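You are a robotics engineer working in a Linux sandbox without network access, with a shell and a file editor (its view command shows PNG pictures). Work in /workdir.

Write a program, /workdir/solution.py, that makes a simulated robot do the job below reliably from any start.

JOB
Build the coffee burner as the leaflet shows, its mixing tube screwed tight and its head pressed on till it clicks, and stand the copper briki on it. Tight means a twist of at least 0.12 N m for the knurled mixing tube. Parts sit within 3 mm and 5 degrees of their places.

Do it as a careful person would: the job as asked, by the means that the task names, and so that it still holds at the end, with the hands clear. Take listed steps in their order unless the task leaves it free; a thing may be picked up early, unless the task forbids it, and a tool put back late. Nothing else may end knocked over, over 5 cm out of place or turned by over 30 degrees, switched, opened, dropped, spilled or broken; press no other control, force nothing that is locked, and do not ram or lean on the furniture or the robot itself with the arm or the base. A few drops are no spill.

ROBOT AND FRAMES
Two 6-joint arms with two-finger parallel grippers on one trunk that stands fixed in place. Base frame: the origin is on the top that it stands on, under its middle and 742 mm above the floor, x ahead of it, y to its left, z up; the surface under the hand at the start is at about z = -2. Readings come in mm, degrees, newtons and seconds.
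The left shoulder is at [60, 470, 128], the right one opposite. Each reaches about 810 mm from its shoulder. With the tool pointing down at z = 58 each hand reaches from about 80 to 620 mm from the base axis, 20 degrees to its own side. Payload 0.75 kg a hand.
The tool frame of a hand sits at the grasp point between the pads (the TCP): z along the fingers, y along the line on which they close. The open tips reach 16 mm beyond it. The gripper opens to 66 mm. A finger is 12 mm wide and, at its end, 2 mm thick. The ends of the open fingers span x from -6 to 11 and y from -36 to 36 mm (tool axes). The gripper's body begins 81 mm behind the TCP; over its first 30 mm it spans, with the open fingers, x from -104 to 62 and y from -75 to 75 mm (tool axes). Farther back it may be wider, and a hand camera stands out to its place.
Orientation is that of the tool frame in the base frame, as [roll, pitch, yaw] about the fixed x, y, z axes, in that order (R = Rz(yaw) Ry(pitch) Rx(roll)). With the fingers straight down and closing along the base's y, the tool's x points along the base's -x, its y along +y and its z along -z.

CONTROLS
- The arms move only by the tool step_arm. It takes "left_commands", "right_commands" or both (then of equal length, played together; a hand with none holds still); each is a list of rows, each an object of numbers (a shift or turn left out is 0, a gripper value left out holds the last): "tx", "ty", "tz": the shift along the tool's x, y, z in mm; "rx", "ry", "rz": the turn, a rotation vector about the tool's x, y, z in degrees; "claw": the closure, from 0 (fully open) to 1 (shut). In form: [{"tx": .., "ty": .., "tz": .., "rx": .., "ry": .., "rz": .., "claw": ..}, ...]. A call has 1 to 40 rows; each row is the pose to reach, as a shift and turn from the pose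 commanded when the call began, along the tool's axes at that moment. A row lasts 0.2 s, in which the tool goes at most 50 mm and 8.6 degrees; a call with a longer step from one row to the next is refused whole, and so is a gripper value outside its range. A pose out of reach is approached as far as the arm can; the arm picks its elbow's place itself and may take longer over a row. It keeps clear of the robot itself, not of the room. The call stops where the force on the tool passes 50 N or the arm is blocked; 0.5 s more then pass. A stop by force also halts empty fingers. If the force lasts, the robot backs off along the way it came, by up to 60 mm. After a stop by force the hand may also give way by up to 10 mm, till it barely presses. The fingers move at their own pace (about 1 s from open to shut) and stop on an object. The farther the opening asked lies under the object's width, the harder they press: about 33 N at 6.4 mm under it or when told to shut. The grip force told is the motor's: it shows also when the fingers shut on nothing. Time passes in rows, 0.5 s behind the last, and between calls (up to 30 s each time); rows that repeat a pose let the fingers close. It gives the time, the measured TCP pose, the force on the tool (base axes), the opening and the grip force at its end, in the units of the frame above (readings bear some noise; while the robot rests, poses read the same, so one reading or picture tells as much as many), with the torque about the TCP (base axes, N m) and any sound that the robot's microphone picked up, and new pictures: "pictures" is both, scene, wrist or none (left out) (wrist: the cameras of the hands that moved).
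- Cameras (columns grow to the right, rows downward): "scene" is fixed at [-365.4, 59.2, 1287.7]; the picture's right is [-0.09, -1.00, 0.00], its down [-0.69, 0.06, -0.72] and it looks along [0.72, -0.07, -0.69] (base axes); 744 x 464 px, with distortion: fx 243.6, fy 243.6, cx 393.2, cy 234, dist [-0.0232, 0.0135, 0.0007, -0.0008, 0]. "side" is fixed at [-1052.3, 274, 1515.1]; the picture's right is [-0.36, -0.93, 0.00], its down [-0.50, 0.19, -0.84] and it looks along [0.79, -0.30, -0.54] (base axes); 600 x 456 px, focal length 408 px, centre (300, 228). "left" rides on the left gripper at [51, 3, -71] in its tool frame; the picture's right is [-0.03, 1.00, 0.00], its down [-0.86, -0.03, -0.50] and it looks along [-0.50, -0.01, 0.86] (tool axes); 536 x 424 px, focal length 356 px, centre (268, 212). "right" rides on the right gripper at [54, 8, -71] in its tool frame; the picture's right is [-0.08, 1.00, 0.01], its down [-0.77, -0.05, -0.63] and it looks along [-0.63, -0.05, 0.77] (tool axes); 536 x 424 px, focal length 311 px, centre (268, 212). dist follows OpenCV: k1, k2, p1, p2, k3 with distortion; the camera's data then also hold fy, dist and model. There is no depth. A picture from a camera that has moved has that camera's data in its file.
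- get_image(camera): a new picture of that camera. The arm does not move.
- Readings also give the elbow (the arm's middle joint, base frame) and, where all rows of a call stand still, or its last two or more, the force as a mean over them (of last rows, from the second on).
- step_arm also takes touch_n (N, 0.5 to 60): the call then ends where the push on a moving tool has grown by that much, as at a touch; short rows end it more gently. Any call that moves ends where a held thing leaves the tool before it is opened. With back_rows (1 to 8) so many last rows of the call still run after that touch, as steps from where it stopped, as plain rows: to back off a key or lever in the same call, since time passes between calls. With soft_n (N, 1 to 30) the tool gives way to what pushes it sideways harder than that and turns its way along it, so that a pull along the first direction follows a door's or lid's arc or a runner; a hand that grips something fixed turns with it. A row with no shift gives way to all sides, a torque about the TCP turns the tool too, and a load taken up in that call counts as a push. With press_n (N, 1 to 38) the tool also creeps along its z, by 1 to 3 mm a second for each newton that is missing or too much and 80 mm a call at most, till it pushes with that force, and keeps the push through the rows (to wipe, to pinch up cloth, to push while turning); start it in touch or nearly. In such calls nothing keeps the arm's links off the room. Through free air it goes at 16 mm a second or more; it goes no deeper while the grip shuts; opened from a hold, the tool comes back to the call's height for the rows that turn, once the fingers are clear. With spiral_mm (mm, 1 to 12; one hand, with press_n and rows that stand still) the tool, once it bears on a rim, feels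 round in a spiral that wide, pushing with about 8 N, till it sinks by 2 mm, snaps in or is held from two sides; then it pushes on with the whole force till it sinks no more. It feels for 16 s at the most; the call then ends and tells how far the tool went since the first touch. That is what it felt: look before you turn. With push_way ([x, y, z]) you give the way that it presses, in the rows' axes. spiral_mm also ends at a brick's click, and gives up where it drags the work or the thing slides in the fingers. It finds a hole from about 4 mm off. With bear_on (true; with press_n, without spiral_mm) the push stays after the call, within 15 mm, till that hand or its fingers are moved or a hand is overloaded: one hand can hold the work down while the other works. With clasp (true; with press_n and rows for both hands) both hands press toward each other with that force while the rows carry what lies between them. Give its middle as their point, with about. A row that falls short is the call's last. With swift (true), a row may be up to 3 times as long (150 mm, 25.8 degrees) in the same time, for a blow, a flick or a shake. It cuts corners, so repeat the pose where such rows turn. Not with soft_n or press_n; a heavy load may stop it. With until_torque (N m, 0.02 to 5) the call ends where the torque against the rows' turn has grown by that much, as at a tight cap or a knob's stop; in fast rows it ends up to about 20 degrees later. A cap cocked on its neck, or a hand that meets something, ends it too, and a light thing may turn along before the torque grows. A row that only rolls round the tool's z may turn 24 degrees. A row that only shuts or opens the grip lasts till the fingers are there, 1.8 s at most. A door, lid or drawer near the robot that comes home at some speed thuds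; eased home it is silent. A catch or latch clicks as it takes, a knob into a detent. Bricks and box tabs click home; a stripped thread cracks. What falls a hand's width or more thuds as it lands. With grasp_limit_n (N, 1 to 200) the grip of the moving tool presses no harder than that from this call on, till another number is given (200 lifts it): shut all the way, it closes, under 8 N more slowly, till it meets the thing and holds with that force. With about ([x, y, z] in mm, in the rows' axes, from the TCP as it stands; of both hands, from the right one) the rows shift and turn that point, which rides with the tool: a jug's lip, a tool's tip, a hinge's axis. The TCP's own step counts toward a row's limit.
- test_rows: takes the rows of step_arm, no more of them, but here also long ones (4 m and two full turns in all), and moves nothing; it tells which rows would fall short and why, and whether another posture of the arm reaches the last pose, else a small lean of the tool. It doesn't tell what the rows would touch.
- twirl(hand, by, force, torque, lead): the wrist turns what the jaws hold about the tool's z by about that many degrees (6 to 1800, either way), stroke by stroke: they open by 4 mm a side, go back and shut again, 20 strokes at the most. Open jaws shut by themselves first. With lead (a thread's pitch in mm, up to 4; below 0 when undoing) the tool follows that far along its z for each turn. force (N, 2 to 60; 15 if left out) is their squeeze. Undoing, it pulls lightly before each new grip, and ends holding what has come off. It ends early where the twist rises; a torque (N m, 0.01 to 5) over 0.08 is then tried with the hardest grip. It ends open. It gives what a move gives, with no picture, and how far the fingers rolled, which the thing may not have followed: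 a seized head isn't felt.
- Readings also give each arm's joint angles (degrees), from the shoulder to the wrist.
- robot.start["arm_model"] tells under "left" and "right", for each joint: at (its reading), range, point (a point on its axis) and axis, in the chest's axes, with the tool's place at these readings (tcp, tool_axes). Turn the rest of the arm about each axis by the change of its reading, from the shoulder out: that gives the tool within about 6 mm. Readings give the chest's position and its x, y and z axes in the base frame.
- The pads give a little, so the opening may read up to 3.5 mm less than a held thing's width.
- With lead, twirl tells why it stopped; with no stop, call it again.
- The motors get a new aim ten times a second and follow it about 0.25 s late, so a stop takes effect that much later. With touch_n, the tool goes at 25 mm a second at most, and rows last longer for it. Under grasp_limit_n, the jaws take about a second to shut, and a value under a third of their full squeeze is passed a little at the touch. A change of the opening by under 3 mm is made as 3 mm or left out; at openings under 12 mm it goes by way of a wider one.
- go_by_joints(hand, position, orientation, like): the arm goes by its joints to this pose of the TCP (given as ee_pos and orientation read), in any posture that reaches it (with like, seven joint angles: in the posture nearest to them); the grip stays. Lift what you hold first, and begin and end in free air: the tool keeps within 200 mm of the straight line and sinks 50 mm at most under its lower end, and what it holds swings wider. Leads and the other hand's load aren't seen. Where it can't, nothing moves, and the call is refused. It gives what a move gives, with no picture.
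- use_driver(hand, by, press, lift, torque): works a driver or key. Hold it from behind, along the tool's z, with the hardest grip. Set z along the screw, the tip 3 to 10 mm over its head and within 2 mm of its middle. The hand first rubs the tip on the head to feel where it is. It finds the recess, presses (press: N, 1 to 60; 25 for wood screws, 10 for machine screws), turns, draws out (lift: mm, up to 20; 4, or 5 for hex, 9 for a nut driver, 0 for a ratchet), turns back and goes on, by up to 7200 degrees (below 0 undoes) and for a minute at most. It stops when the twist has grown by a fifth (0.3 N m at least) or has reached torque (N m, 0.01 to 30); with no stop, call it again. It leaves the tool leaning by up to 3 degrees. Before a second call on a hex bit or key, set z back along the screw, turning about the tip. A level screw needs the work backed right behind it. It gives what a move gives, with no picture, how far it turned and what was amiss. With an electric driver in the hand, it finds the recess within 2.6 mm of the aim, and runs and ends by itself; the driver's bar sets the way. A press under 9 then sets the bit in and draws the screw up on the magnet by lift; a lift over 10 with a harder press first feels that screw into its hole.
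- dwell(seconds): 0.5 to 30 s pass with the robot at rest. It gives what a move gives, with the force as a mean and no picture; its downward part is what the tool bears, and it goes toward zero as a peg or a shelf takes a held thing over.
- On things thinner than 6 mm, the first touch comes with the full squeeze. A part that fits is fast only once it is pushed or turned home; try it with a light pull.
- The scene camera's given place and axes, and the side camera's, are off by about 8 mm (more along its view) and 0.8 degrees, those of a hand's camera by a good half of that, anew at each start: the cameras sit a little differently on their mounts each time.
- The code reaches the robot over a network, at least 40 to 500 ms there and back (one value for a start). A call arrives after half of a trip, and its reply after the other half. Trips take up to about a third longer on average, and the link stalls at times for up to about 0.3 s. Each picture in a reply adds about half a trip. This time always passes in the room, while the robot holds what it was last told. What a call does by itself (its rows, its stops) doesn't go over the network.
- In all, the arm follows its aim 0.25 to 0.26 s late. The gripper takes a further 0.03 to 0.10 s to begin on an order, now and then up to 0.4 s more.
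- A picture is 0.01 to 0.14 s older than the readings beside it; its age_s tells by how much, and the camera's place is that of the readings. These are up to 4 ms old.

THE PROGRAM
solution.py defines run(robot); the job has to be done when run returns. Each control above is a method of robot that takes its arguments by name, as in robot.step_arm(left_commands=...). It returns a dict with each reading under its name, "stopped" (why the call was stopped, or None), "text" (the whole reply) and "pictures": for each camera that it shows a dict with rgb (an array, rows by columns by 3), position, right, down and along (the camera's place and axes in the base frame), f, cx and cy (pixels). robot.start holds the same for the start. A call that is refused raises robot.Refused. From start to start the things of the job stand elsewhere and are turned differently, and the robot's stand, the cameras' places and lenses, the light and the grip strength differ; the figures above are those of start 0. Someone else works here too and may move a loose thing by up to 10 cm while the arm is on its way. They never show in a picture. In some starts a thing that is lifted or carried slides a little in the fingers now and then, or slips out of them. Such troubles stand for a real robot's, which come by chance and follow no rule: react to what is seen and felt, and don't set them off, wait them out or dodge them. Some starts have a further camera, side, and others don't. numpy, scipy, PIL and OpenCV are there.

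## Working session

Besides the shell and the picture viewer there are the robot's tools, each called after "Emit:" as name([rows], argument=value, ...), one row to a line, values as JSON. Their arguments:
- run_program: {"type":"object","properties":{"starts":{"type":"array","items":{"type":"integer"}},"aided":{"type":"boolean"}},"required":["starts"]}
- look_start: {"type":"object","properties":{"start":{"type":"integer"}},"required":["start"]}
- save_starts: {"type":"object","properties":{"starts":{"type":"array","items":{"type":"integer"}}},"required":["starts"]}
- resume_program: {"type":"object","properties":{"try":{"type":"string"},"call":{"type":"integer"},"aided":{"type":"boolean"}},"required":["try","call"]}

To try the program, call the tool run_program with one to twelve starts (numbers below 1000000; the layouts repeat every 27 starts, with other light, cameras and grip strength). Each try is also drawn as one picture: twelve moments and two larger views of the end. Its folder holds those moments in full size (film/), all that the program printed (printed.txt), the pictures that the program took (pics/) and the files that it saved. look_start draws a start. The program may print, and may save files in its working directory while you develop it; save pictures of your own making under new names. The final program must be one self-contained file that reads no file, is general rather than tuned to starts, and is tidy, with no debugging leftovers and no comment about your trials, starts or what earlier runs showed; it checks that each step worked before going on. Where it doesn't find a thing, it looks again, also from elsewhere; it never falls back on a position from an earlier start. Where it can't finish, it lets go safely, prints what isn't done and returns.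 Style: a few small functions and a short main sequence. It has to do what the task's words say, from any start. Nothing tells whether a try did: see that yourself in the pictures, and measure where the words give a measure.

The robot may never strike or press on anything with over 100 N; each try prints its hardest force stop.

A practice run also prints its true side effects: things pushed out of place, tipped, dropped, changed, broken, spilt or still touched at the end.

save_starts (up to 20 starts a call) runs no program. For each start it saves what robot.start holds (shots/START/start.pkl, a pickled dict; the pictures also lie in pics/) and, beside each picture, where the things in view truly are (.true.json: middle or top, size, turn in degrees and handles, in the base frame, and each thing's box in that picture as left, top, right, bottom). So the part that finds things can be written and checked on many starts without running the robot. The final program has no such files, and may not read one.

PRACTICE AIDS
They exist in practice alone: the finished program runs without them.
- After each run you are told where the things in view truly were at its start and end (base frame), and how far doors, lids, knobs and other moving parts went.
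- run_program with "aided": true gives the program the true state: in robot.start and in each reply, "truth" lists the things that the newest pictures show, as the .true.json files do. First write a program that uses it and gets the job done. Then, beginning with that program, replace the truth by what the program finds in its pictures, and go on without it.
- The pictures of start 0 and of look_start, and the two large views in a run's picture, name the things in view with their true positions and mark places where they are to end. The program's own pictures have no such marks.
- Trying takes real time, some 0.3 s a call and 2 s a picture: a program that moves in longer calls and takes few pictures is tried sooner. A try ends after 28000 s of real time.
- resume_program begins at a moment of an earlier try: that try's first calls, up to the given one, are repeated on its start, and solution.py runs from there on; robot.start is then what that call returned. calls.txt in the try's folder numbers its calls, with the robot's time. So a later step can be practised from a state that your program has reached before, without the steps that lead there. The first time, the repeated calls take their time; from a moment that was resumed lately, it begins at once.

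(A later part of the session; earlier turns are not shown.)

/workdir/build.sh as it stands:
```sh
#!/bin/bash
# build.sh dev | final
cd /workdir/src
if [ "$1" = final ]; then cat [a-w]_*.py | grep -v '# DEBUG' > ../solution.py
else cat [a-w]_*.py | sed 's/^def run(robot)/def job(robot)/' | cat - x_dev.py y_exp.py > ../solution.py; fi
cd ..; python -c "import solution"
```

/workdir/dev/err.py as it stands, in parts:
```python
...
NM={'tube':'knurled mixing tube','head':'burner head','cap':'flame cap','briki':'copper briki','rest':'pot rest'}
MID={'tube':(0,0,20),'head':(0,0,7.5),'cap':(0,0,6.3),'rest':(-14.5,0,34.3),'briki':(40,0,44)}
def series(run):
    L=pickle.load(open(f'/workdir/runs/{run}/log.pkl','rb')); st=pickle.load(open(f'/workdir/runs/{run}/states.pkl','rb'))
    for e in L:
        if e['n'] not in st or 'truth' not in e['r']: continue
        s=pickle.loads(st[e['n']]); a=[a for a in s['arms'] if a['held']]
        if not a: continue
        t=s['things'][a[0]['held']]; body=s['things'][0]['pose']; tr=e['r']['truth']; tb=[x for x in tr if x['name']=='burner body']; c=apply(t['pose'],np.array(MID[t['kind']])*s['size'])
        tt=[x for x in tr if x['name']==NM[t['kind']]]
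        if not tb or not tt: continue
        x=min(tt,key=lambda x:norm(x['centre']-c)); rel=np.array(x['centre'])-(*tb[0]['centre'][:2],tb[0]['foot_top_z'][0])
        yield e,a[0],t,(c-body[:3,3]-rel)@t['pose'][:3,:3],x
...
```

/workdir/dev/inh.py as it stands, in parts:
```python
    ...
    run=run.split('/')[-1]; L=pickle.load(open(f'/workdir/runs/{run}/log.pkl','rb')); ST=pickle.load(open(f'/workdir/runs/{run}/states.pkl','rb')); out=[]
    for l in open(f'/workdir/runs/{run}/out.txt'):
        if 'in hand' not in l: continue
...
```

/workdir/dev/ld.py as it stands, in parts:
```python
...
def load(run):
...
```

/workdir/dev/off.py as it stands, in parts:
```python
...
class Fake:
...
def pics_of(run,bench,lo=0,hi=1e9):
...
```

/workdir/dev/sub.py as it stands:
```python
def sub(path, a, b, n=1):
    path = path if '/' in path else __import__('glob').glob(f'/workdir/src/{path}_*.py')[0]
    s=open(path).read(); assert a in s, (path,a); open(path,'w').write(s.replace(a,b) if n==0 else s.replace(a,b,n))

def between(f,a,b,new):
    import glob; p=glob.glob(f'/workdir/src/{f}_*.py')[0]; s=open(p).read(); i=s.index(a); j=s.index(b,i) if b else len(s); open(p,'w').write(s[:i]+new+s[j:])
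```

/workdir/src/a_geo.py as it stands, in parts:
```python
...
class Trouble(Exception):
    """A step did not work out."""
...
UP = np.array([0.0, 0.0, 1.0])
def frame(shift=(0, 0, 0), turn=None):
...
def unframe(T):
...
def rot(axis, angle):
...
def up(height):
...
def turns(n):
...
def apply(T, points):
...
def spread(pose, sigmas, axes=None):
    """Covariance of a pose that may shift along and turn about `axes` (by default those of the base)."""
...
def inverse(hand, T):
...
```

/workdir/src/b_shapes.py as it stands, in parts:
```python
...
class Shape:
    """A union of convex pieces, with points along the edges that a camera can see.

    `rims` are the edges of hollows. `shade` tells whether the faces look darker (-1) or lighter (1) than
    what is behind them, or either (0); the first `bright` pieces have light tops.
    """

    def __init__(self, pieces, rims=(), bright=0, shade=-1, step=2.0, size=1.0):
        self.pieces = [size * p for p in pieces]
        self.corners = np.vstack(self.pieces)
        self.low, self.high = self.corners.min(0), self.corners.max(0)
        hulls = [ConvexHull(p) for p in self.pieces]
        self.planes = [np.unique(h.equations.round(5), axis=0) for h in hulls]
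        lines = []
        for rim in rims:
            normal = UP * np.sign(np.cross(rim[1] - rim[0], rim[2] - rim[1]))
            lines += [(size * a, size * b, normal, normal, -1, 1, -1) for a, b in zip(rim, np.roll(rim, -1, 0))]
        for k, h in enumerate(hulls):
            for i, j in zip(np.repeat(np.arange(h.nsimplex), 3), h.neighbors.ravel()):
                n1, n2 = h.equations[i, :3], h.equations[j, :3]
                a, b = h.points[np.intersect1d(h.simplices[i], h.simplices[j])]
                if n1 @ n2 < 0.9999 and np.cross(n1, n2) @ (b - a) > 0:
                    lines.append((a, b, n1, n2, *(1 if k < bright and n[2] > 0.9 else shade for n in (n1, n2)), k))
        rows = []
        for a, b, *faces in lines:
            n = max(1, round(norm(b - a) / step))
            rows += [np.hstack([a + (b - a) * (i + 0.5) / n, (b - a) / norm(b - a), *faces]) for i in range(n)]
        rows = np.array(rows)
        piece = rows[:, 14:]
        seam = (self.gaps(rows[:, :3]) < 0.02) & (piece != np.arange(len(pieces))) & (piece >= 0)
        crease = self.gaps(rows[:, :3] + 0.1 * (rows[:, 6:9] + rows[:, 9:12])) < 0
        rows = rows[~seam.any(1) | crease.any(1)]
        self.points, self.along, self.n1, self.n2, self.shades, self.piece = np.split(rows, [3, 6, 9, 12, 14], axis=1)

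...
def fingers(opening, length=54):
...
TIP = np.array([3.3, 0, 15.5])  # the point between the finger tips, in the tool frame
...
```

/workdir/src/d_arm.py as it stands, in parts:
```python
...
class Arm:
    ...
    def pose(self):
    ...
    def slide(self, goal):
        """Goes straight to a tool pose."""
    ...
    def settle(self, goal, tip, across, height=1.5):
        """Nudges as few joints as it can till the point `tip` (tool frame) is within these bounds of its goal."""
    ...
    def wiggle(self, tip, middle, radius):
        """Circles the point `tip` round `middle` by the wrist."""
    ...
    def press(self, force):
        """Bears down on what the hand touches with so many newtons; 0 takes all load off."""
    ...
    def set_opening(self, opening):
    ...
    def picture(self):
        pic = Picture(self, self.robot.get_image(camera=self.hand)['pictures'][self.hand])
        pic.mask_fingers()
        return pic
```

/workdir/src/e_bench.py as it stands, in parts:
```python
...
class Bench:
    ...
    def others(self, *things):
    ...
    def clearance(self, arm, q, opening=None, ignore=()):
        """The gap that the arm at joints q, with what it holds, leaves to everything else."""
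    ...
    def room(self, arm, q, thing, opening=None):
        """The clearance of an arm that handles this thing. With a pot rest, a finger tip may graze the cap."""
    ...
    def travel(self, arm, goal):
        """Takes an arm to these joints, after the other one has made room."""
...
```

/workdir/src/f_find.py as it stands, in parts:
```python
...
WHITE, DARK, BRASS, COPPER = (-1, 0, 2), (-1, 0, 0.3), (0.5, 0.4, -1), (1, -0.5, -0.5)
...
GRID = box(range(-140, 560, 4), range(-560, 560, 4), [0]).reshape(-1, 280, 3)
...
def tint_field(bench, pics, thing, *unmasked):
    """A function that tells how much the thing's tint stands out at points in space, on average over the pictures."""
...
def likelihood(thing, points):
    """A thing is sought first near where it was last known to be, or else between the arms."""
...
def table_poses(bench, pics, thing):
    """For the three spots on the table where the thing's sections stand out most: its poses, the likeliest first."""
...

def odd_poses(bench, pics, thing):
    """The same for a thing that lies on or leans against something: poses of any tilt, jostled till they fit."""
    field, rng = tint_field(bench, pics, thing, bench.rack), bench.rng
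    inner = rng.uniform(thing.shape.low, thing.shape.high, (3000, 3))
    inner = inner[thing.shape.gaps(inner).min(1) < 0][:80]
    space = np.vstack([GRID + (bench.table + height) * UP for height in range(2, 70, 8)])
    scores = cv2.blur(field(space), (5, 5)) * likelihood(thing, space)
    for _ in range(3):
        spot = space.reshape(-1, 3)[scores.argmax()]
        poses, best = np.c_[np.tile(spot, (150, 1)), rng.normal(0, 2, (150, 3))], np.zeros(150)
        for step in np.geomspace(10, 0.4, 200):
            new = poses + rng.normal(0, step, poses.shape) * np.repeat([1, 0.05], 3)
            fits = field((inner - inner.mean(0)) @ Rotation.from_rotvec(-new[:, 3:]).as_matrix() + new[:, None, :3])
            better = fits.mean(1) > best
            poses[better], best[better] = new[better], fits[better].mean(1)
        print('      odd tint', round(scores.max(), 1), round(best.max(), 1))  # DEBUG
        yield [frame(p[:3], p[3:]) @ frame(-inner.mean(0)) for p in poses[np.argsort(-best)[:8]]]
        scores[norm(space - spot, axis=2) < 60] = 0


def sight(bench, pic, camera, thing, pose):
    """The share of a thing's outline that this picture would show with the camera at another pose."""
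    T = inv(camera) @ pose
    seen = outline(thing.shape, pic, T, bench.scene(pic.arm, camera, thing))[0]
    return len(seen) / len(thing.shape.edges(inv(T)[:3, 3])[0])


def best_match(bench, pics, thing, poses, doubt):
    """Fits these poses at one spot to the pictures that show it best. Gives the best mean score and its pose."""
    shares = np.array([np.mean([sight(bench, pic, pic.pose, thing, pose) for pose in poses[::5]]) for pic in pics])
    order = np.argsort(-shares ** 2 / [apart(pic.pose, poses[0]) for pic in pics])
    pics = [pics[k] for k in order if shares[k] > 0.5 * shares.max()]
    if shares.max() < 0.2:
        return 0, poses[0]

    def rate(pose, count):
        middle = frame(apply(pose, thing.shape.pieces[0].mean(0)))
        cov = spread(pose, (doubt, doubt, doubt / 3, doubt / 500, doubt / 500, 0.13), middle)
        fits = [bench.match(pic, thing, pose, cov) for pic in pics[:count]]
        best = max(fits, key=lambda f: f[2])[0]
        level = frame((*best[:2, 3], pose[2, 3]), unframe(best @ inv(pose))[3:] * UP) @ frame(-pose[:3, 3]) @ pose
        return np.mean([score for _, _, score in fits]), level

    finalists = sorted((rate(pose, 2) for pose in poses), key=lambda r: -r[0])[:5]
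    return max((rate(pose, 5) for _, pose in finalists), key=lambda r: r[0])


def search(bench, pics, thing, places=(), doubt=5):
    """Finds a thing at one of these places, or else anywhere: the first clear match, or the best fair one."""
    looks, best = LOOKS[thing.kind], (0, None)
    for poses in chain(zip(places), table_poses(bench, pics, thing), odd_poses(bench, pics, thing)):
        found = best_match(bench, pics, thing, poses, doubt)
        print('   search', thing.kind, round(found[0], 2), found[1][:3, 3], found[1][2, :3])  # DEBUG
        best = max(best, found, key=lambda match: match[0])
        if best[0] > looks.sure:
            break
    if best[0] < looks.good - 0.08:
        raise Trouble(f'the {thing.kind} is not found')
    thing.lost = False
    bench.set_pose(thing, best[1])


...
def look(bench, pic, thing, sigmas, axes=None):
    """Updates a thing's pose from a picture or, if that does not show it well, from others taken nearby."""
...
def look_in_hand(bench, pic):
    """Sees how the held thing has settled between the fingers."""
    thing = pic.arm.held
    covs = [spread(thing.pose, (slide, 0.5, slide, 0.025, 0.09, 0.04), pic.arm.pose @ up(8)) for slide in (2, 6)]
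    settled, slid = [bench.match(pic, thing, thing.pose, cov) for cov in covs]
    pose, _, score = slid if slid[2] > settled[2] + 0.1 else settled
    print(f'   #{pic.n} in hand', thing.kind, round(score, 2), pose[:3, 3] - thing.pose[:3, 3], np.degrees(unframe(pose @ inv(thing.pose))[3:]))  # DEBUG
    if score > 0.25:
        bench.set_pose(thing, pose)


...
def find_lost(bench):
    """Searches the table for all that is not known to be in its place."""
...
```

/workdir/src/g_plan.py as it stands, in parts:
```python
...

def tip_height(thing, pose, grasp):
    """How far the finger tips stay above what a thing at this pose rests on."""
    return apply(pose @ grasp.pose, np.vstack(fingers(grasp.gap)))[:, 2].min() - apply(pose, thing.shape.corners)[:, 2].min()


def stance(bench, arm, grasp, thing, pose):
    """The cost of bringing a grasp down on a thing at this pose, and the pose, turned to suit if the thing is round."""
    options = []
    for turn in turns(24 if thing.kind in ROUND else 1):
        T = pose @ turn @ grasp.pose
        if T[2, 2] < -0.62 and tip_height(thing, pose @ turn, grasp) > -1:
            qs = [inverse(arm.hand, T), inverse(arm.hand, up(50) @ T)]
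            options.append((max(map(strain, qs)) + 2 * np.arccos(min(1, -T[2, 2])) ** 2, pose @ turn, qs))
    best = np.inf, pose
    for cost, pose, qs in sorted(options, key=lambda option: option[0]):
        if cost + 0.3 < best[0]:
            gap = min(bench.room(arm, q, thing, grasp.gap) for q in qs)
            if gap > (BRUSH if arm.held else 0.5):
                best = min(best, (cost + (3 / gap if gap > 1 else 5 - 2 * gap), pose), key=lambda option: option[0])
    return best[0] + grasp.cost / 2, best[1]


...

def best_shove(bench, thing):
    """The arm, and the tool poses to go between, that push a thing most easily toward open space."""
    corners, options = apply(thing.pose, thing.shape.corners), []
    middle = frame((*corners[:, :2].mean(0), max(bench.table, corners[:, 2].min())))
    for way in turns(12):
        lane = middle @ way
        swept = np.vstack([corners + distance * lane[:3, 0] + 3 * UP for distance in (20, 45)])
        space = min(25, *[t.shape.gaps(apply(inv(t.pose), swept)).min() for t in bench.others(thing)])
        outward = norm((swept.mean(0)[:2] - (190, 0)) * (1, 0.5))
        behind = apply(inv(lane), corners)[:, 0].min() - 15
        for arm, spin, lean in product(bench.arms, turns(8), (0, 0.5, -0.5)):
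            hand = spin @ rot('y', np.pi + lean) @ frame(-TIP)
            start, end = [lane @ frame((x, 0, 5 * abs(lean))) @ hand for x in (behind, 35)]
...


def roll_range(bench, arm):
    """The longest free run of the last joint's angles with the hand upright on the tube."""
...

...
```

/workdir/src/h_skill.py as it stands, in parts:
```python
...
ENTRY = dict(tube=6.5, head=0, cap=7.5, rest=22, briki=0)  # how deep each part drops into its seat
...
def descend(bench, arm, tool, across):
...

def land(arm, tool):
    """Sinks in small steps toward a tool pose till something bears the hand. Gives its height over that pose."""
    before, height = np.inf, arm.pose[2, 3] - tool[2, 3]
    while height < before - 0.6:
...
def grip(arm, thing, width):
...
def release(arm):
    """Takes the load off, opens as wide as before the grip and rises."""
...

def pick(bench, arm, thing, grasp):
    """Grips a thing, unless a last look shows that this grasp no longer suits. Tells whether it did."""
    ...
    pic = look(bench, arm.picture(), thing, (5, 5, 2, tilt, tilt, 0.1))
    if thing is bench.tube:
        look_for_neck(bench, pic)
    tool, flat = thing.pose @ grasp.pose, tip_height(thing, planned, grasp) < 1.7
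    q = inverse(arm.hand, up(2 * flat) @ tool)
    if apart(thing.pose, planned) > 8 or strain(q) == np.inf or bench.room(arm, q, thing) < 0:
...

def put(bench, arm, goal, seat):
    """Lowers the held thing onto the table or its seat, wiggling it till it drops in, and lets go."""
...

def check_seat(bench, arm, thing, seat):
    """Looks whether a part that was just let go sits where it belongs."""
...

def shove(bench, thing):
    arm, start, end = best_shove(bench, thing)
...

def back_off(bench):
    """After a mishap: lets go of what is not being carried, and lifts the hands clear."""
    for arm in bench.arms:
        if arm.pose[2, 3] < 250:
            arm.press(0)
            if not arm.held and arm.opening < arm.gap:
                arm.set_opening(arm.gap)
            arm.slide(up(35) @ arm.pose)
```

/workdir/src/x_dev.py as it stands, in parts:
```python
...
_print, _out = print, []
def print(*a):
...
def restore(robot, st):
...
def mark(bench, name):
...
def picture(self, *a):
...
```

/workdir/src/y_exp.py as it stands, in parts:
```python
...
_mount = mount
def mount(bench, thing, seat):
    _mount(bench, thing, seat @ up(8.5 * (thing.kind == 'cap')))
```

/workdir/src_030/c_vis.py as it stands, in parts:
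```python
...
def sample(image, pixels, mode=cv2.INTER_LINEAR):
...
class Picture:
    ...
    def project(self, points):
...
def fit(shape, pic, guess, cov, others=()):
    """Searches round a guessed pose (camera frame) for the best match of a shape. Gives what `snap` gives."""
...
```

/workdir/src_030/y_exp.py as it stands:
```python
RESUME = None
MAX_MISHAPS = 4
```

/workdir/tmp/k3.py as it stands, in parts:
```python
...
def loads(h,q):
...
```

```bash
cd /workdir && sed -n '/#517 over/,/Mishap/p' runs/033_start218/out.txt | tr -s ' ' | tr '\n' ';' | cut -c1-600; echo; sed -n '/#671 in hand/,/#693/p' runs/033_start219/out.txt | tr -s ' '| tr '\n' ';' | cut -c1-700; echo; python dev/err.py 033_start219 669 692 | cut -c1-130 | awk 'NR%2==0 || NR>14'; python - <<'E'
import pickle
L=pickle.load(open('/workdir/runs/033_start218/log.pkl','rb'))
for e in L[517:527]:
    r=e['r']; print(e['n'],r.get('left_ee_pos'),r.get('left_joint angles'),r['left_force'])
E
```

```text
 #517 over [-0.08 -0.36 27.18] [-0.13 -0.07 0.24]; sunk 0; #518 land 22.0 [-0.22 -2.29]; #519 land 21.7 [ 0.3 -2.77]; sunk 1.5; #521 land 21.9 [ 0.72 -2.6 ]; sunk 2.5; #523 land 21.7 [ 1.49 -2.95]; sunk 3.5; #525 land 21.5 [ 1.72 -2.06]; sunk 2.0; #527 land 21.4 [ 1.48 -1.44];Mishap: the rest does not go into its seat;

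 #671 in hand rest 0.68 [-0.07 0.26 -0. ] [ 0.25 -0.05 0.34]; #681 over [-0. -0.18 25.43] [0.08 0.31 0.4 ]; sunk 0; #682 land 19.7 [ 0.11 -1.48]; #683 land 12.3 [-0.42 -0.72]; #684 land 6.6 [-0.36 -0.78]; #685 land 2.7 [-1.06 -1.01]; #686 land 2.6 [-1.19 -1.34]; #693 look body 0.72 [-1.01 0.27 0.01] [-0. 0.01 -0.8 ] 1;

670 rest [-0.1  1.8 -0.5] tilt 59 59.5 z 185.5 [0.3, 0.7, 2.5] lag [ 0.04  0.22  0.43  0.53  0.25 -0.43]
672 rest [-1.   2.9 -0.1] tilt 1 0.3 z 128.5 [-1.4, 5.0, -0.9] lag [-0.24  0.31  1.1   0.62  0.46 -0.43]
674 rest [-0.1  3.1  0.2] tilt 1 0.0 z 108.8 [0.4, -3.5, -1.8] lag [0.05 1.32 0.57 0.11 0.22 0.11]
676 rest [-0.1  3.1  0.2] tilt 1 0.0 z 108.8 [1.5, -2.5, -1.6] lag [ 0.    1.35  0.54  0.36 -0.14  0.  ]
678 rest [-0.1  3.1  0.2] tilt 1 0.0 z 108.8 [1.1, -3.4, -1.2] lag [ 0.    1.38  0.54  0.36 -0.14  0.  ]
680 rest [-0.1  2.9  0.5] tilt 1 0.1 z 109.1 [1.3, -5.0, -2.1] lag [ 0.    1.34  0.56  0.38 -0.13 -0.  ]
682 rest [0.1 2.6 0.7] tilt 1 0.5 z 103.4 [0.5, -0.3, 0.3] lag [ 0.01  0.36  0.52 -0.84 -0.13  0.99]
683 rest [ 0.5  2.4 -0. ] tilt 1 1.4 z 95.7 [-0.8, 2.2, 2.4] lag [-0.04  0.37  0.53  0.27  0.27 -0.2 ]
684 rest [0.4 2.8 0.1] tilt 1 2.0 z 89.9 [0.8, 0.9, 1.3] lag [-0.03  0.23  0.56 -0.13 -0.01  0.3 ]
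685 rest [1.2 2.4 0.2] tilt 1 2.3 z 86.0 [-1.3, 4.0, 4.4] lag [-0.11  0.01  0.53 -0.13  0.06  0.49]
686 rest [1.2 2.7 0.1] tilt 1 2.3 z 85.9 [-1.0, 3.3, 4.9] lag [ 0.01 -0.16  0.5  -0.13  0.14  0.11]
517 [210.5, 75.1, 194.3] [75.4, 12.5, 0.0, 81.1, -13.2, 87.1, 105.4] [0.1, 0.4, -1.6]
518 [210.5, 72.8, 189.0] [75.4, 13.2, 0.0, 81.1, -13.1, 86.7, 105.2] [-0.7, 2.2, 1.8]
519 [210.8, 72.1, 188.9] [75.3, 13.5, 0.0, 80.8, -13.1, 86.9, 105.2] [-2.5, 6.7, 7.2]
520 [210.9, 72.8, 188.8] [75.3, 13.5, 0.0, 80.7, -13.1, 87.2, 105.2] [-1.1, 3.6, 7.1]
521 [211.2, 71.7, 189.0] [75.3, 13.7, 0.0, 80.4, -13.2, 87.3, 105.2] [-1.4, 6.3, 7.9]
522 [211.4, 71.9, 188.9] [75.3, 13.9, 0.0, 80.2, -13.2, 87.6, 105.2] [0.6, -1.1, 5.8]
523 [212.0, 71.0, 189.0] [75.3, 14.2, 0.0, 79.8, -13.3, 87.8, 105.2] [-1.5, 6.3, 7.1]
524 [212.3, 71.8, 188.6] [75.2, 14.3, 0.0, 79.7, -13.2, 88.2, 105.4] [0.6, 1.4, 7.1]
525 [212.6, 71.1, 188.7] [75.2, 14.5, 0.0, 79.4, -13.2, 88.4, 105.4] [-1.5, 6.4, 7.2]
526 [212.3, 71.9, 188.7] [75.2, 14.6, 0.0, 79.3, -13.1, 88.8, 105.4] [0.3, 1.6, 7.6]
```

```bash
cd /workdir && cat > dev/yaw.py <<'E'
import sys,glob; sys.path.insert(0,'/workdir/dev')
from why import *
for run in sorted(sum([glob.glob(f'/workdir/runs/{g}') for g in sys.argv[1:]],[])):
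    L=pickle.load(open(run+'/log.pkl','rb')); ST=pickle.load(open(run+'/states.pkl','rb')); y=None; o=[]
    looks={int(l.split()[0][1:]) for l in open(run+'/out.txt') if 'look body' in l}
    for e in L:
        for t in e['r'].get('truth',[]):
            if t['name']=='burner body': y=t['yaw']
        if e['n'] in looks and e['n'] in ST:
            P=pickle.loads(ST[e['n']])['things'][0]['pose']; d=(np.degrees(np.arctan2(P[1,0],P[0,0]))-y+45)%90-45; o.append('%.0f'%d+('@%d'%e['n'] if abs(d)>2.5 else ''))
    print(run[-12:],*o)
E
python dev/yaw.py '033*' '030*'; python dev/ms.py 033_219:592,671,693,695
```

```text
030_start206 1 0 0 0 0 0 0 0 -0 1 1 1 1 1 1 1 1 1 1 1 1 1 1 1 1 1 1
030_start207 -0 -0 -0 -0 -0 -0 -0 -0 -0 -0 -0 -0 -0 -0 -0 -0 -0 -0 -0 -0 -0 -0 -0
030_start208 -0 -1 -1 -1 -1 -1 -1 -1 -1 -1 -1 -1 -1 -1 -1 -1 -1 -1 -1 -1 -1 -1 -1 -1 -1 -1 -1 -1 -1
030_start209 -1 -0 -0 -0 -0 -0 -0 -0 -0 -0 -0 -0 -1 -0 -1 -1 -1
030_start210 1 0 0 0 0 0 0 -0 0 -0 -0 0 0 0 0 0 0 0 0 0 1 1 0 0 0 -0 0 0 -0 -0 -0 -0 -0
030_start211 -0 -0 -0 -0 -0 -0 -0 -0 -0 -0 -0 -0 -0 1 1 0 1 1 1 1 1 1 1 0
030_start212 -0 -0 -1 -1 -1 -1 -1 -1 -1 -1 -1 -1 -1 -1 -1 -1 -0 0 0 0 -1 -1 -1 -1 -1 -1 -1 -1 -1 -1 -1
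030_start213 -1 -1 -0 -0 -0 -0 -0 -0 -0 -0 -0 -0 -0 -0 -1 -0 -0 -0 -0 -0
033_start217 -1 -1 -1 -1 -0 -1 -0 -1 -0 -1 -0 -1 -0
033_start218 -0 0 0 0 -0 -0 -0 -0 0 0 0 0 0 0 0 -0 -0 -0 -0 -0 -0 -0 1 -0
033_start219 1 1 -0 -0 -0 -0 -0 -0 -0 0 0 0 -0 0 0 0
```

View /workdir/tmp/a.png

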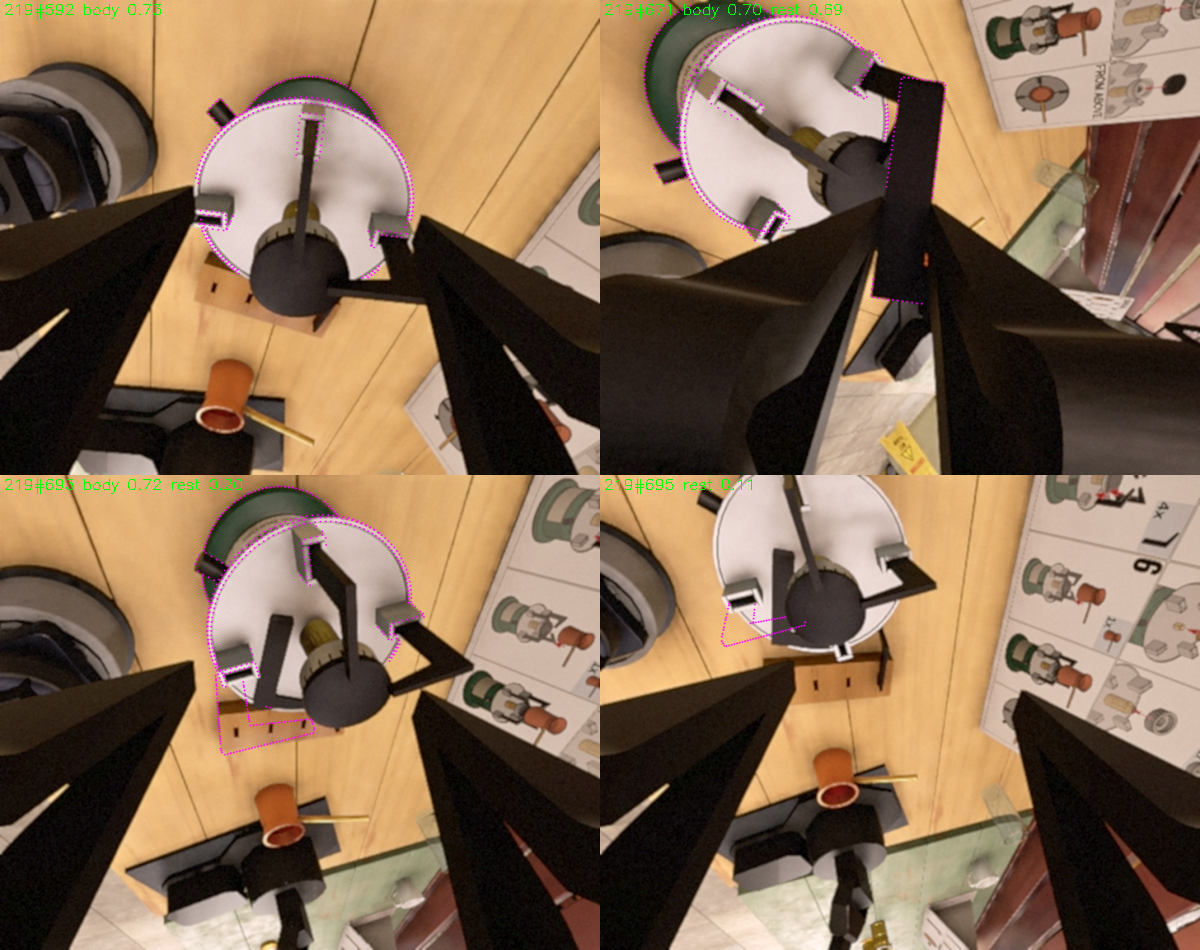

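```bash
cd /workdir && for r in runs/03[123]_*; do echo -n "${r:5}: "; grep -A1 ' tint' $r/out.txt | grep -B1 'search rest' | grep -v '^--' | awk '/tint/{t=($1=="odd"?"o":"") $NF} /search/{printf "%s>%s ",t,$3}'; echo; done
```

```text
031_start214: 
031_start215: 27.2>0.54 18.3>0.5 18.0>0.39 o55.6>0.49 o77.5>0.92 24.7>0.4 20.5>0.46 16.3>0.47 o101.6>0.81 
032_start214: 69.1>0.9 24.2>0.42 15.0>0.57 13.3>0.53 o83.1>0.91 70.9>0.92 48.5>0.95 
032_start216: 57.9>0.79 58.7>0.81 32.8>0.8 39.9>0.82 21.9>0.67 
033_start217: 70.6>0.93 12.5>0.82 23.9>0.89 
033_start218: 12.4>0.26 11.7>0.51 8.8>0.49 o68.9>0.92 
033_start219: 70.6>0.86 15.9>0.34 13.5>0.51 8.8>0.69 o83.9>0.89 5.0>0.62 4.7>0.85 8.8>0.29 7.2>0.34 7.2>0.39 o62.5>0.78 19.9>0.55 13.1>0.53 12.7>0.57 o68.3>0.73 o55.9>0.49 o62.2>0.61 50.5>0.56 35.1>0.73 24.5>0.43 o113.7>0.36 o112.0>0.37 o113.5>0.39 60.7>0.67 38.2>0.66 32.4>0.65 o107.6>0.49 o100.1>0.4 o107.4>0.49 63.9>0.7 35.5>0.65 28.9>0.41 o104.6>0.52 o103.5>0.56 o94.3>0.39 58.3>0.58 38.9>0.6 31.2>0.43 o105.1>0.51 o106.0>0.53 o99.2>0.55 62.0>0.68 39.6>0.63 39.5>0.37 o106.6>0.52 o101.7>0.4 o104.9>0.48 
```

```bash
cd /workdir && cat > /tmp/e.py <<'E'
import sys; sys.path.insert(0,'/workdir/dev')
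from sub import *
# inner points
sub('b','''        lines = []
''','''        cloud = np.random.default_rng(0).uniform(self.low, self.high, (2000, 3))
        self.inner = cloud[self.gaps(cloud).min(1) < -1][:80]
        lines = []
''')
sub('b','''"""A union of convex pieces, with points along the edges that a camera can see.''','''"""A union of convex pieces, with points along the edges that a camera can see, and some `inner` ones.''')
between('f','def odd_poses(','def sight(','''def odd_poses(bench, pics, thing, under):
    """The same for a thing that lies on or leans against another: poses of any tilt, jostled till they fit."""
    field, rng, inner = tint_field(bench, pics, thing, under), bench.rng, thing.shape.inner
    space = np.vstack([GRID + (bench.table + height) * UP for height in range(2, 70, 8)])
    weight = likelihood(thing, space)
    if under is bench.body:
        space, weight = space + 93 * bench.size * UP, norm((space - under.pose[:3, 3])[..., :2], axis=2) < 60
    scores = cv2.blur(field(space), (5, 5)) * weight
    for _ in range(3):
        spot = space.reshape(-1, 3)[scores.argmax()]
        poses, best = np.c_[np.tile(spot, (150, 1)), rng.normal(0, 2, (150, 3))], np.zeros(150)
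        for step in np.geomspace(10, 0.4, 200):
            new = poses + rng.normal(0, step, poses.shape) * np.repeat([1, 0.05], 3)
            fits = field((inner - inner.mean(0)) @ Rotation.from_rotvec(-new[:, 3:]).as_matrix() + new[:, None, :3])
            better = fits.mean(1) > best
            poses[better], best[better] = new[better], fits[better].mean(1)
        print('      odd tint', round(scores.max(), 1), round(best.max(), 1))  # DEBUG
        yield [frame(p[:3], p[3:]) @ frame(-inner.mean(0)) for p in poses[np.argsort(-best)[:8]]]
        scores[norm(space - spot, axis=2) < 60] = 0


''')
sub('f','''def best_match(''','''def darkness(pic, thing, pose):
    """For a black part, how much of it at this pose looks dark."""
    pixels = pic.project(apply(inv(pic.pose) @ pose, thing.shape.inner))
    dark = (sample(pic.colour, pixels) - pic.arm.table_tone) @ DARK > 25
    return min(1, dark.mean() + 0.25) if thing.kind in ('rest', 'cap') else 1


def best_match(''')
sub('f','np.mean([score for _, _, score in fits]), level','np.mean([score * darkness(pic, thing, T) for pic, (T, _, score) in zip(pics, fits)]), level')
sub('f','''    for poses in chain(zip(places), table_poses(bench, pics, thing), odd_poses(bench, pics, thing)):
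''','''    odd = [odd_poses(bench, pics, thing, under) for under in (bench.rack, bench.body) if thing.taken_from is not None or thing.kind == 'rest']
    for poses in chain(zip(places), table_poses(bench, pics, thing), *odd):
''')
sub('f','''    covs = [spread(thing.pose, (slide, 0.5, slide, 0.025, 0.09, 0.04), pic.arm.pose @ up(8)) for slide in (2, 6)]''','''    covs = [spread(thing.pose, (2, 0.4, slide, 0.008, 0.08, 0.03), pic.arm.pose @ up(8)) for slide in (2, 6)]''')
sub('f','settled[2] + 0.1','settled[2] + 0.04')
between('g','def best_shove(','def roll_range(','''def best_drag(bench, thing):
    """The arm, the tool's pose in the thing's frame and the shift that best draw a thing into the open."""
    points, rng, options = apply(thing.pose, thing.shape.inner), bench.rng, []

    def crowding(shift):
        gaps = [min(t.shape.gaps(apply(inv(t.pose), points + share * shift + UP)).min() for t in bench.others(thing))
                for share in (0.2, 0.5, 1)]
        outward = norm(((points.mean(0) + shift)[:2] - (190, 0)) * (1, 0.3))
        return outward / 20 - min(gaps[2], 40) / 5 - 3 * min(*gaps, 0)

    for shift in sorted([70 * way[:3, 0] for way in turns(16)], key=crowding)[:5]:
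        cost = crowding(shift)
        for arm, point in product(bench.arms, points):
            spin, lean = rng.uniform((0, -0.6), (2 * np.pi, 0.6))
            tool = frame(point + 4 * UP) @ rot('z', spin) @ rot('y', np.pi + lean) @ frame(-TIP)
            qs = [inverse(arm.hand, frame(step) @ tool) for step in (45 * UP, 0 * UP, shift / 2, shift)]
            if max(map(strain, qs)) < 3:
                gap = min(bench.room(arm, q, thing, 0) for q in qs)
                if gap > 2:
                    options.append((cost + 30 / gap + abs(lean) + rng.normal(), arm, inv(thing.pose) @ tool, shift))
    if not options:
        raise Trouble(f'the {thing.kind} is out of reach')
    return min(options, key=lambda option: option[0])[1:]


''')
between('g','def tip_height(','def stance(','''def tip_height(thing, pose, tool):
    """How far the finger tips stay above what a thing at this pose rests on."""
    return apply(tool, np.vstack(fingers(25)))[:, 2].min() - apply(pose, thing.shape.corners)[:, 2].min()


''')
sub('g','tip_height(thing, pose @ turn, grasp)','tip_height(thing, pose @ turn, T, grasp.gap)')
sub('g','def tip_height(thing, pose, tool)','def tip_height(thing, pose, tool, opening)')
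sub('g','fingers(25)','fingers(opening)')
between('h','def pick(','    if thing is bench.tube:','''def look_down(bench, arm, thing, tool):
    """Takes the hand over a tool pose at a thing, and looks at the thing from there."""
    bench.travel(arm, inverse(arm.hand, up(45) @ tool))
    tilt = 0.008 if np.abs(thing.pose[2, :3]).max() > 0.998 else 0.03
    return look(bench, arm.picture(), thing, (5, 5, 2, tilt, tilt, 0.1))


def pick(bench, arm, thing, grasp):
    """Grips a thing, unless a last look shows that this grasp no longer suits. Tells whether it did."""
    planned, thing.seat = thing.pose, None
    arm.set_opening(grasp.gap)
    pic = look_down(bench, arm, thing, planned @ grasp.pose)
''')
sub('h','tip_height(thing, planned, grasp) < 1.7','tip_height(thing, planned, planned @ grasp.pose, grasp.gap) < 1.7')
sub('h','''        land(arm, tool)
    grip(''','''        land(arm, tool)
        thing.pose = up(tip_height(thing, thing.pose, arm.pose, arm.opening)) @ thing.pose
    grip(''')
sub('h','up(2 * flat)','up(4 * flat)',0)
between('h','def shove(','def mount(','''def drag(bench, thing):
    """Sets the shut finger tips on a thing and draws it into the open."""
    arm, hold, shift = best_drag(bench, thing)
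    mark(bench, f'drag {thing.kind} {arm.hand} {apply(hold, TIP)} {shift}')  # DEBUG
    above = up(apply(thing.pose, thing.shape.corners)[:, 2].max() - apply(thing.pose @ hold, TIP)[2] + 6)
    look_down(bench, arm, thing, above @ thing.pose @ hold)
    arm.set_opening(0)
    descend(bench, arm, above @ thing.pose @ hold, 1.5)
    land(arm, thing.pose @ hold)
    arm.slide(frame(shift - 2 * UP) @ arm.pose)
    arm.slide(up(45) @ arm.pose)


''')
sub('h','shove(bench, thing)','drag(bench, thing)')
between('h','def put(','def check_seat(','''def feel_in(arm, goal, entry):
    """Lowers the held thing toward a pose, wiggling it if it has so deep a way into a seat. Tells whether it got there."""
    tool = goal @ inv(arm.hold)
    arm.slide(up(entry + 4) @ tool)
    arm.settle(up(entry + 3.5) @ tool, arm.hold[:3, 3], 0.5, 2.2)
    print('   #%d over' % arm.robot.n, arm.held.pose[:3, 3] - goal[:3, 3], np.degrees(unframe(arm.held.pose @ inv(goal))[3:]))  # DEBUG
    for radius in (0, 1.5, 2.5, 2.0):
        if radius:
            arm.wiggle(arm.held.pose[:3, 3], goal[:3, 3], radius)
        print('   sunk', radius)  # DEBUG
        if land(arm, tool) < max(4, entry / 2 * (radius > 1.5)) or not entry:
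            return True
    return False


def put(bench, arm, goal, seat):
    """Sets the held thing on the table or into its seat, which it feels for round the goal, and lets go."""
    thing = arm.held
    entry = 0 if seat is None else ENTRY[thing.kind] * bench.size
    if not any(feel_in(arm, goal @ frame((x, y, 0)), entry) for x, y in ((0, 0), (3, 0), (-3, 0), (0, 2), (0, -2))):
        raise Trouble(f'the {thing.kind} does not go into its seat')
    release(arm)
    thing.pose = goal
    if seat is not None:
        check_seat(bench, arm, thing, seat)


''')
between('h','def back_off(',None,'''def back_off(bench):
    """After a mishap: lets go of what is not being carried, and lifts the hands clear of what stopped them."""
    for arm in bench.arms:
        if arm.pose[2, 3] < 250:
            arm.press(0)
            if not arm.held and 1 < arm.opening < arm.gap:
                arm.set_opening(arm.gap)
            ways = [(0, 0, 35), *bench.rng.uniform((-20, -20, 10), (20, 20, 30), (0 if arm.aim_known else 12, 3))]
            arm.slide(max([frame(way) @ arm.pose for way in ways], key=lambda T: bench.clearance(arm, inverse(arm.hand, T))))


''')
E
python /tmp/e.py && ./build.sh && cat > dev/refind.py <<'E'
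"""refind.py glob: offline rerun of every later search"""
import sys,glob,time,re; sys.path.insert(0,'/workdir/dev')
from why import *
from err import NM,MID
S.print=lambda *a:S._out.append(' '.join(map(str,a))); S.report=lambda *a:0
for x in sys.argv[1:]:
    run=x.split(':')[0].replace('_','_start'); L=pickle.load(open(f'/workdir/runs/{run}/log.pkl','rb')); ST=pickle.load(open(f'/workdir/runs/{run}/states.pkl','rb'))
    ns=[int(l.split()[1][1:]) for l in open(f'/workdir/runs/{run}/out.txt') if l.startswith('   !!')]
    if ':' in x: ns=list(map(int,x.split(':')[1].split(',')))
    for n in ns:
        pn=[e['n'] for e in L if n<e['n']<n+50 and e['name']=='get_image'][:16]
        if len(pn)<16: continue
        b=restore(Fake(),pickle.loads(ST[pn[-1]-1])); lost=[t for t in b.kit if t.lost]; b.overview=pics_of(run,b,pn[0],pn[-1]); tr=[t for p in b.overview for t in p.truth]; S._out.clear(); t0=time.time()
        try: find_lost(b)
        except Trouble as e: print(e)
        o=[]
        for t in lost:
            c=apply(t.pose,np.array(MID.get(t.kind,(0,0,56)))*b.size); o.append('%s d%.0f z%.0f'%(t.kind,min([999]+[norm(c-x['centre']) for x in tr if x['name']==NM.get(t.kind,'burner body')]),c[2]))
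        print(run[-3:],n,*o,'/'.join(l.split()[2] for l in S._out if l.split()[0]=='search'),'%.0fs'%(time.time()-t0),flush=True)
E
export OMP_NUM_THREADS=1; (timeout 560 python dev/refind.py 033_217 033_218 032_216 > tmp/r1.txt 2>&1 &) ; timeout 560 python dev/refind.py 033_219:385,437,697 032_214:319,372,457,512,598 031_215; sleep 20; cat tmp/r1.txt
```

```text
219 385 rest d4 z-7 0.14/0.05/0.24/0.34/0.06/0.29/0.86 9s
219 437 rest d4 z8 0.45/0.58/0.21/0.24/0.1/0.18/0.29/0.49/0.43/0.9 29s
219 697 rest d22 z72 0.31/0.0/0.31/0.22/0.57/0.67/0.68/0.22/0.32/0.35/0.5/0.5/0.75 54s
214 319 rest d3 z-3 0.21/0.21/0.14/0.26/0.15/0.12/0.9 11s
214 372 rest d3 z3 0.25/0.25/0.13/0.22/0.16/0.22/0.34/0.28/0.41/0.9 33s
214 457 rest d2 z-3 0.11/0.11/0.11/0.16/0.24/0.92 10s
214 512 rest d4 z-3 0.23/0.23/0.19/0.25/0.2/0.95 8s
214 598 rest d6 z-4 0.9 0s
215 153 head d9 z4 0.87 0s
215 256 rest d9 z1 0.15/0.15/0.16/0.21/0.3/0.33/0.56/0.38/0.59/0.95 33s
215 315 rest d3 z34 0.09/0.09/0.22/0.13/0.33/0.2/0.42/0.42/0.48/0.66/0.83 36s
215 438 rest d7 z2 0.84 0s
215 475 rest d8 z2 0.92 0s
215 511 rest d7 z2 0.87 0s
215 547 rest d8 z2 0.9 0s
215 583 rest d7 z2 0.92 0s
215 619 rest d8 z2 0.88 0s
217 123 head d6 z2 0.57 1s
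217 277 rest d6 z-3 0.14/0.13/0.22/0.27/0.09/0.93 9s
217 436 rest d172 z2 0.24/0.0/0.39/0.61/0.64/0.64/0.59/0.45/0.65/0.44/0.59/0.31 49s
217 480 rest d167 z-3 0.68/0.0/0.29/0.68/0.83 18s
217 530 rest d7 z-3 0.15/0.0/0.22/0.89 9s
217 578 rest d6 z-3 0.88 0s
218 126 head d5 z0 0.06/0.84 1s
218 177 head d6 z1 0.18/0.84 1s
218 247 cap d6 z-1 0.33/0.92 1s
218 377 rest d3 z9 0.43/0.62/0.22/0.18/0.07/0.2/0.42/0.33/0.92 33s
216 147 head d3 z2 0.66 0s
216 239 cap d6 z-1 0.89 0s
216 329 rest d4 z-3 0.17/0.17/0.18/0.16/0.13/0.26/0.79 9s
216 383 rest d6 z-3 0.18/0.18/0.17/0.14/0.1/0.23/0.81 8s
216 435 rest d7 z-3 0.13/0.13/0.11/0.15/0.14/0.19/0.8 9s
216 486 rest d6 z-3 0.26/0.26/0.16/0.16/0.12/0.17/0.82 9s
216 558 body d4 z52 0.55 1s
216 601 body d4 z52 rest d18 z-3 0.55/0.05/0.05/0.12/0.15/0.1/0.17/0.78 9s
216 605 body d4 z52 rest d18 z-3 0.55/0.05/0.05/0.12/0.15/0.1/0.17/0.78 9s
```

```bash
cd /workdir && wc -l src/* && cat src/y_exp.py && cat build.sh
```

```text
  127 src/a_geo.py
  119 src/b_shapes.py
  117 src/c_vis.py
  143 src/d_arm.py
  219 src/e_bench.py
  290 src/f_find.py
  164 src/g_plan.py
  283 src/h_skill.py
   41 src/i_main.py
  147 src/x_dev.py
   10 src/y_exp.py
 1660 total
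RESUME = None
MAX_MISHAPS = 18
INJECT = dict(rest=0.5, briki=1.5, head=0.3, cap=0.3, tube=0.3)
def tighten(bench):
    mount(bench, bench.tube, up(95 * bench.size))
def press_head(bench):
    mount(bench, bench.head, up(132.5 * bench.size))
_mount = mount
def mount(bench, thing, seat):
    _mount(bench, thing, seat @ up(8.5 * (thing.kind == 'cap')))
#!/bin/bash
# build.sh dev | final
cd /workdir/src
if [ "$1" = final ]; then cat [a-w]_*.py | grep -v '# DEBUG' > ../solution.py
else cat [a-w]_*.py | sed 's/^def run(robot)/def job(robot)/' | cat - x_dev.py y_exp.py > ../solution.py; fi
cd ..; python -c "import solution"
```

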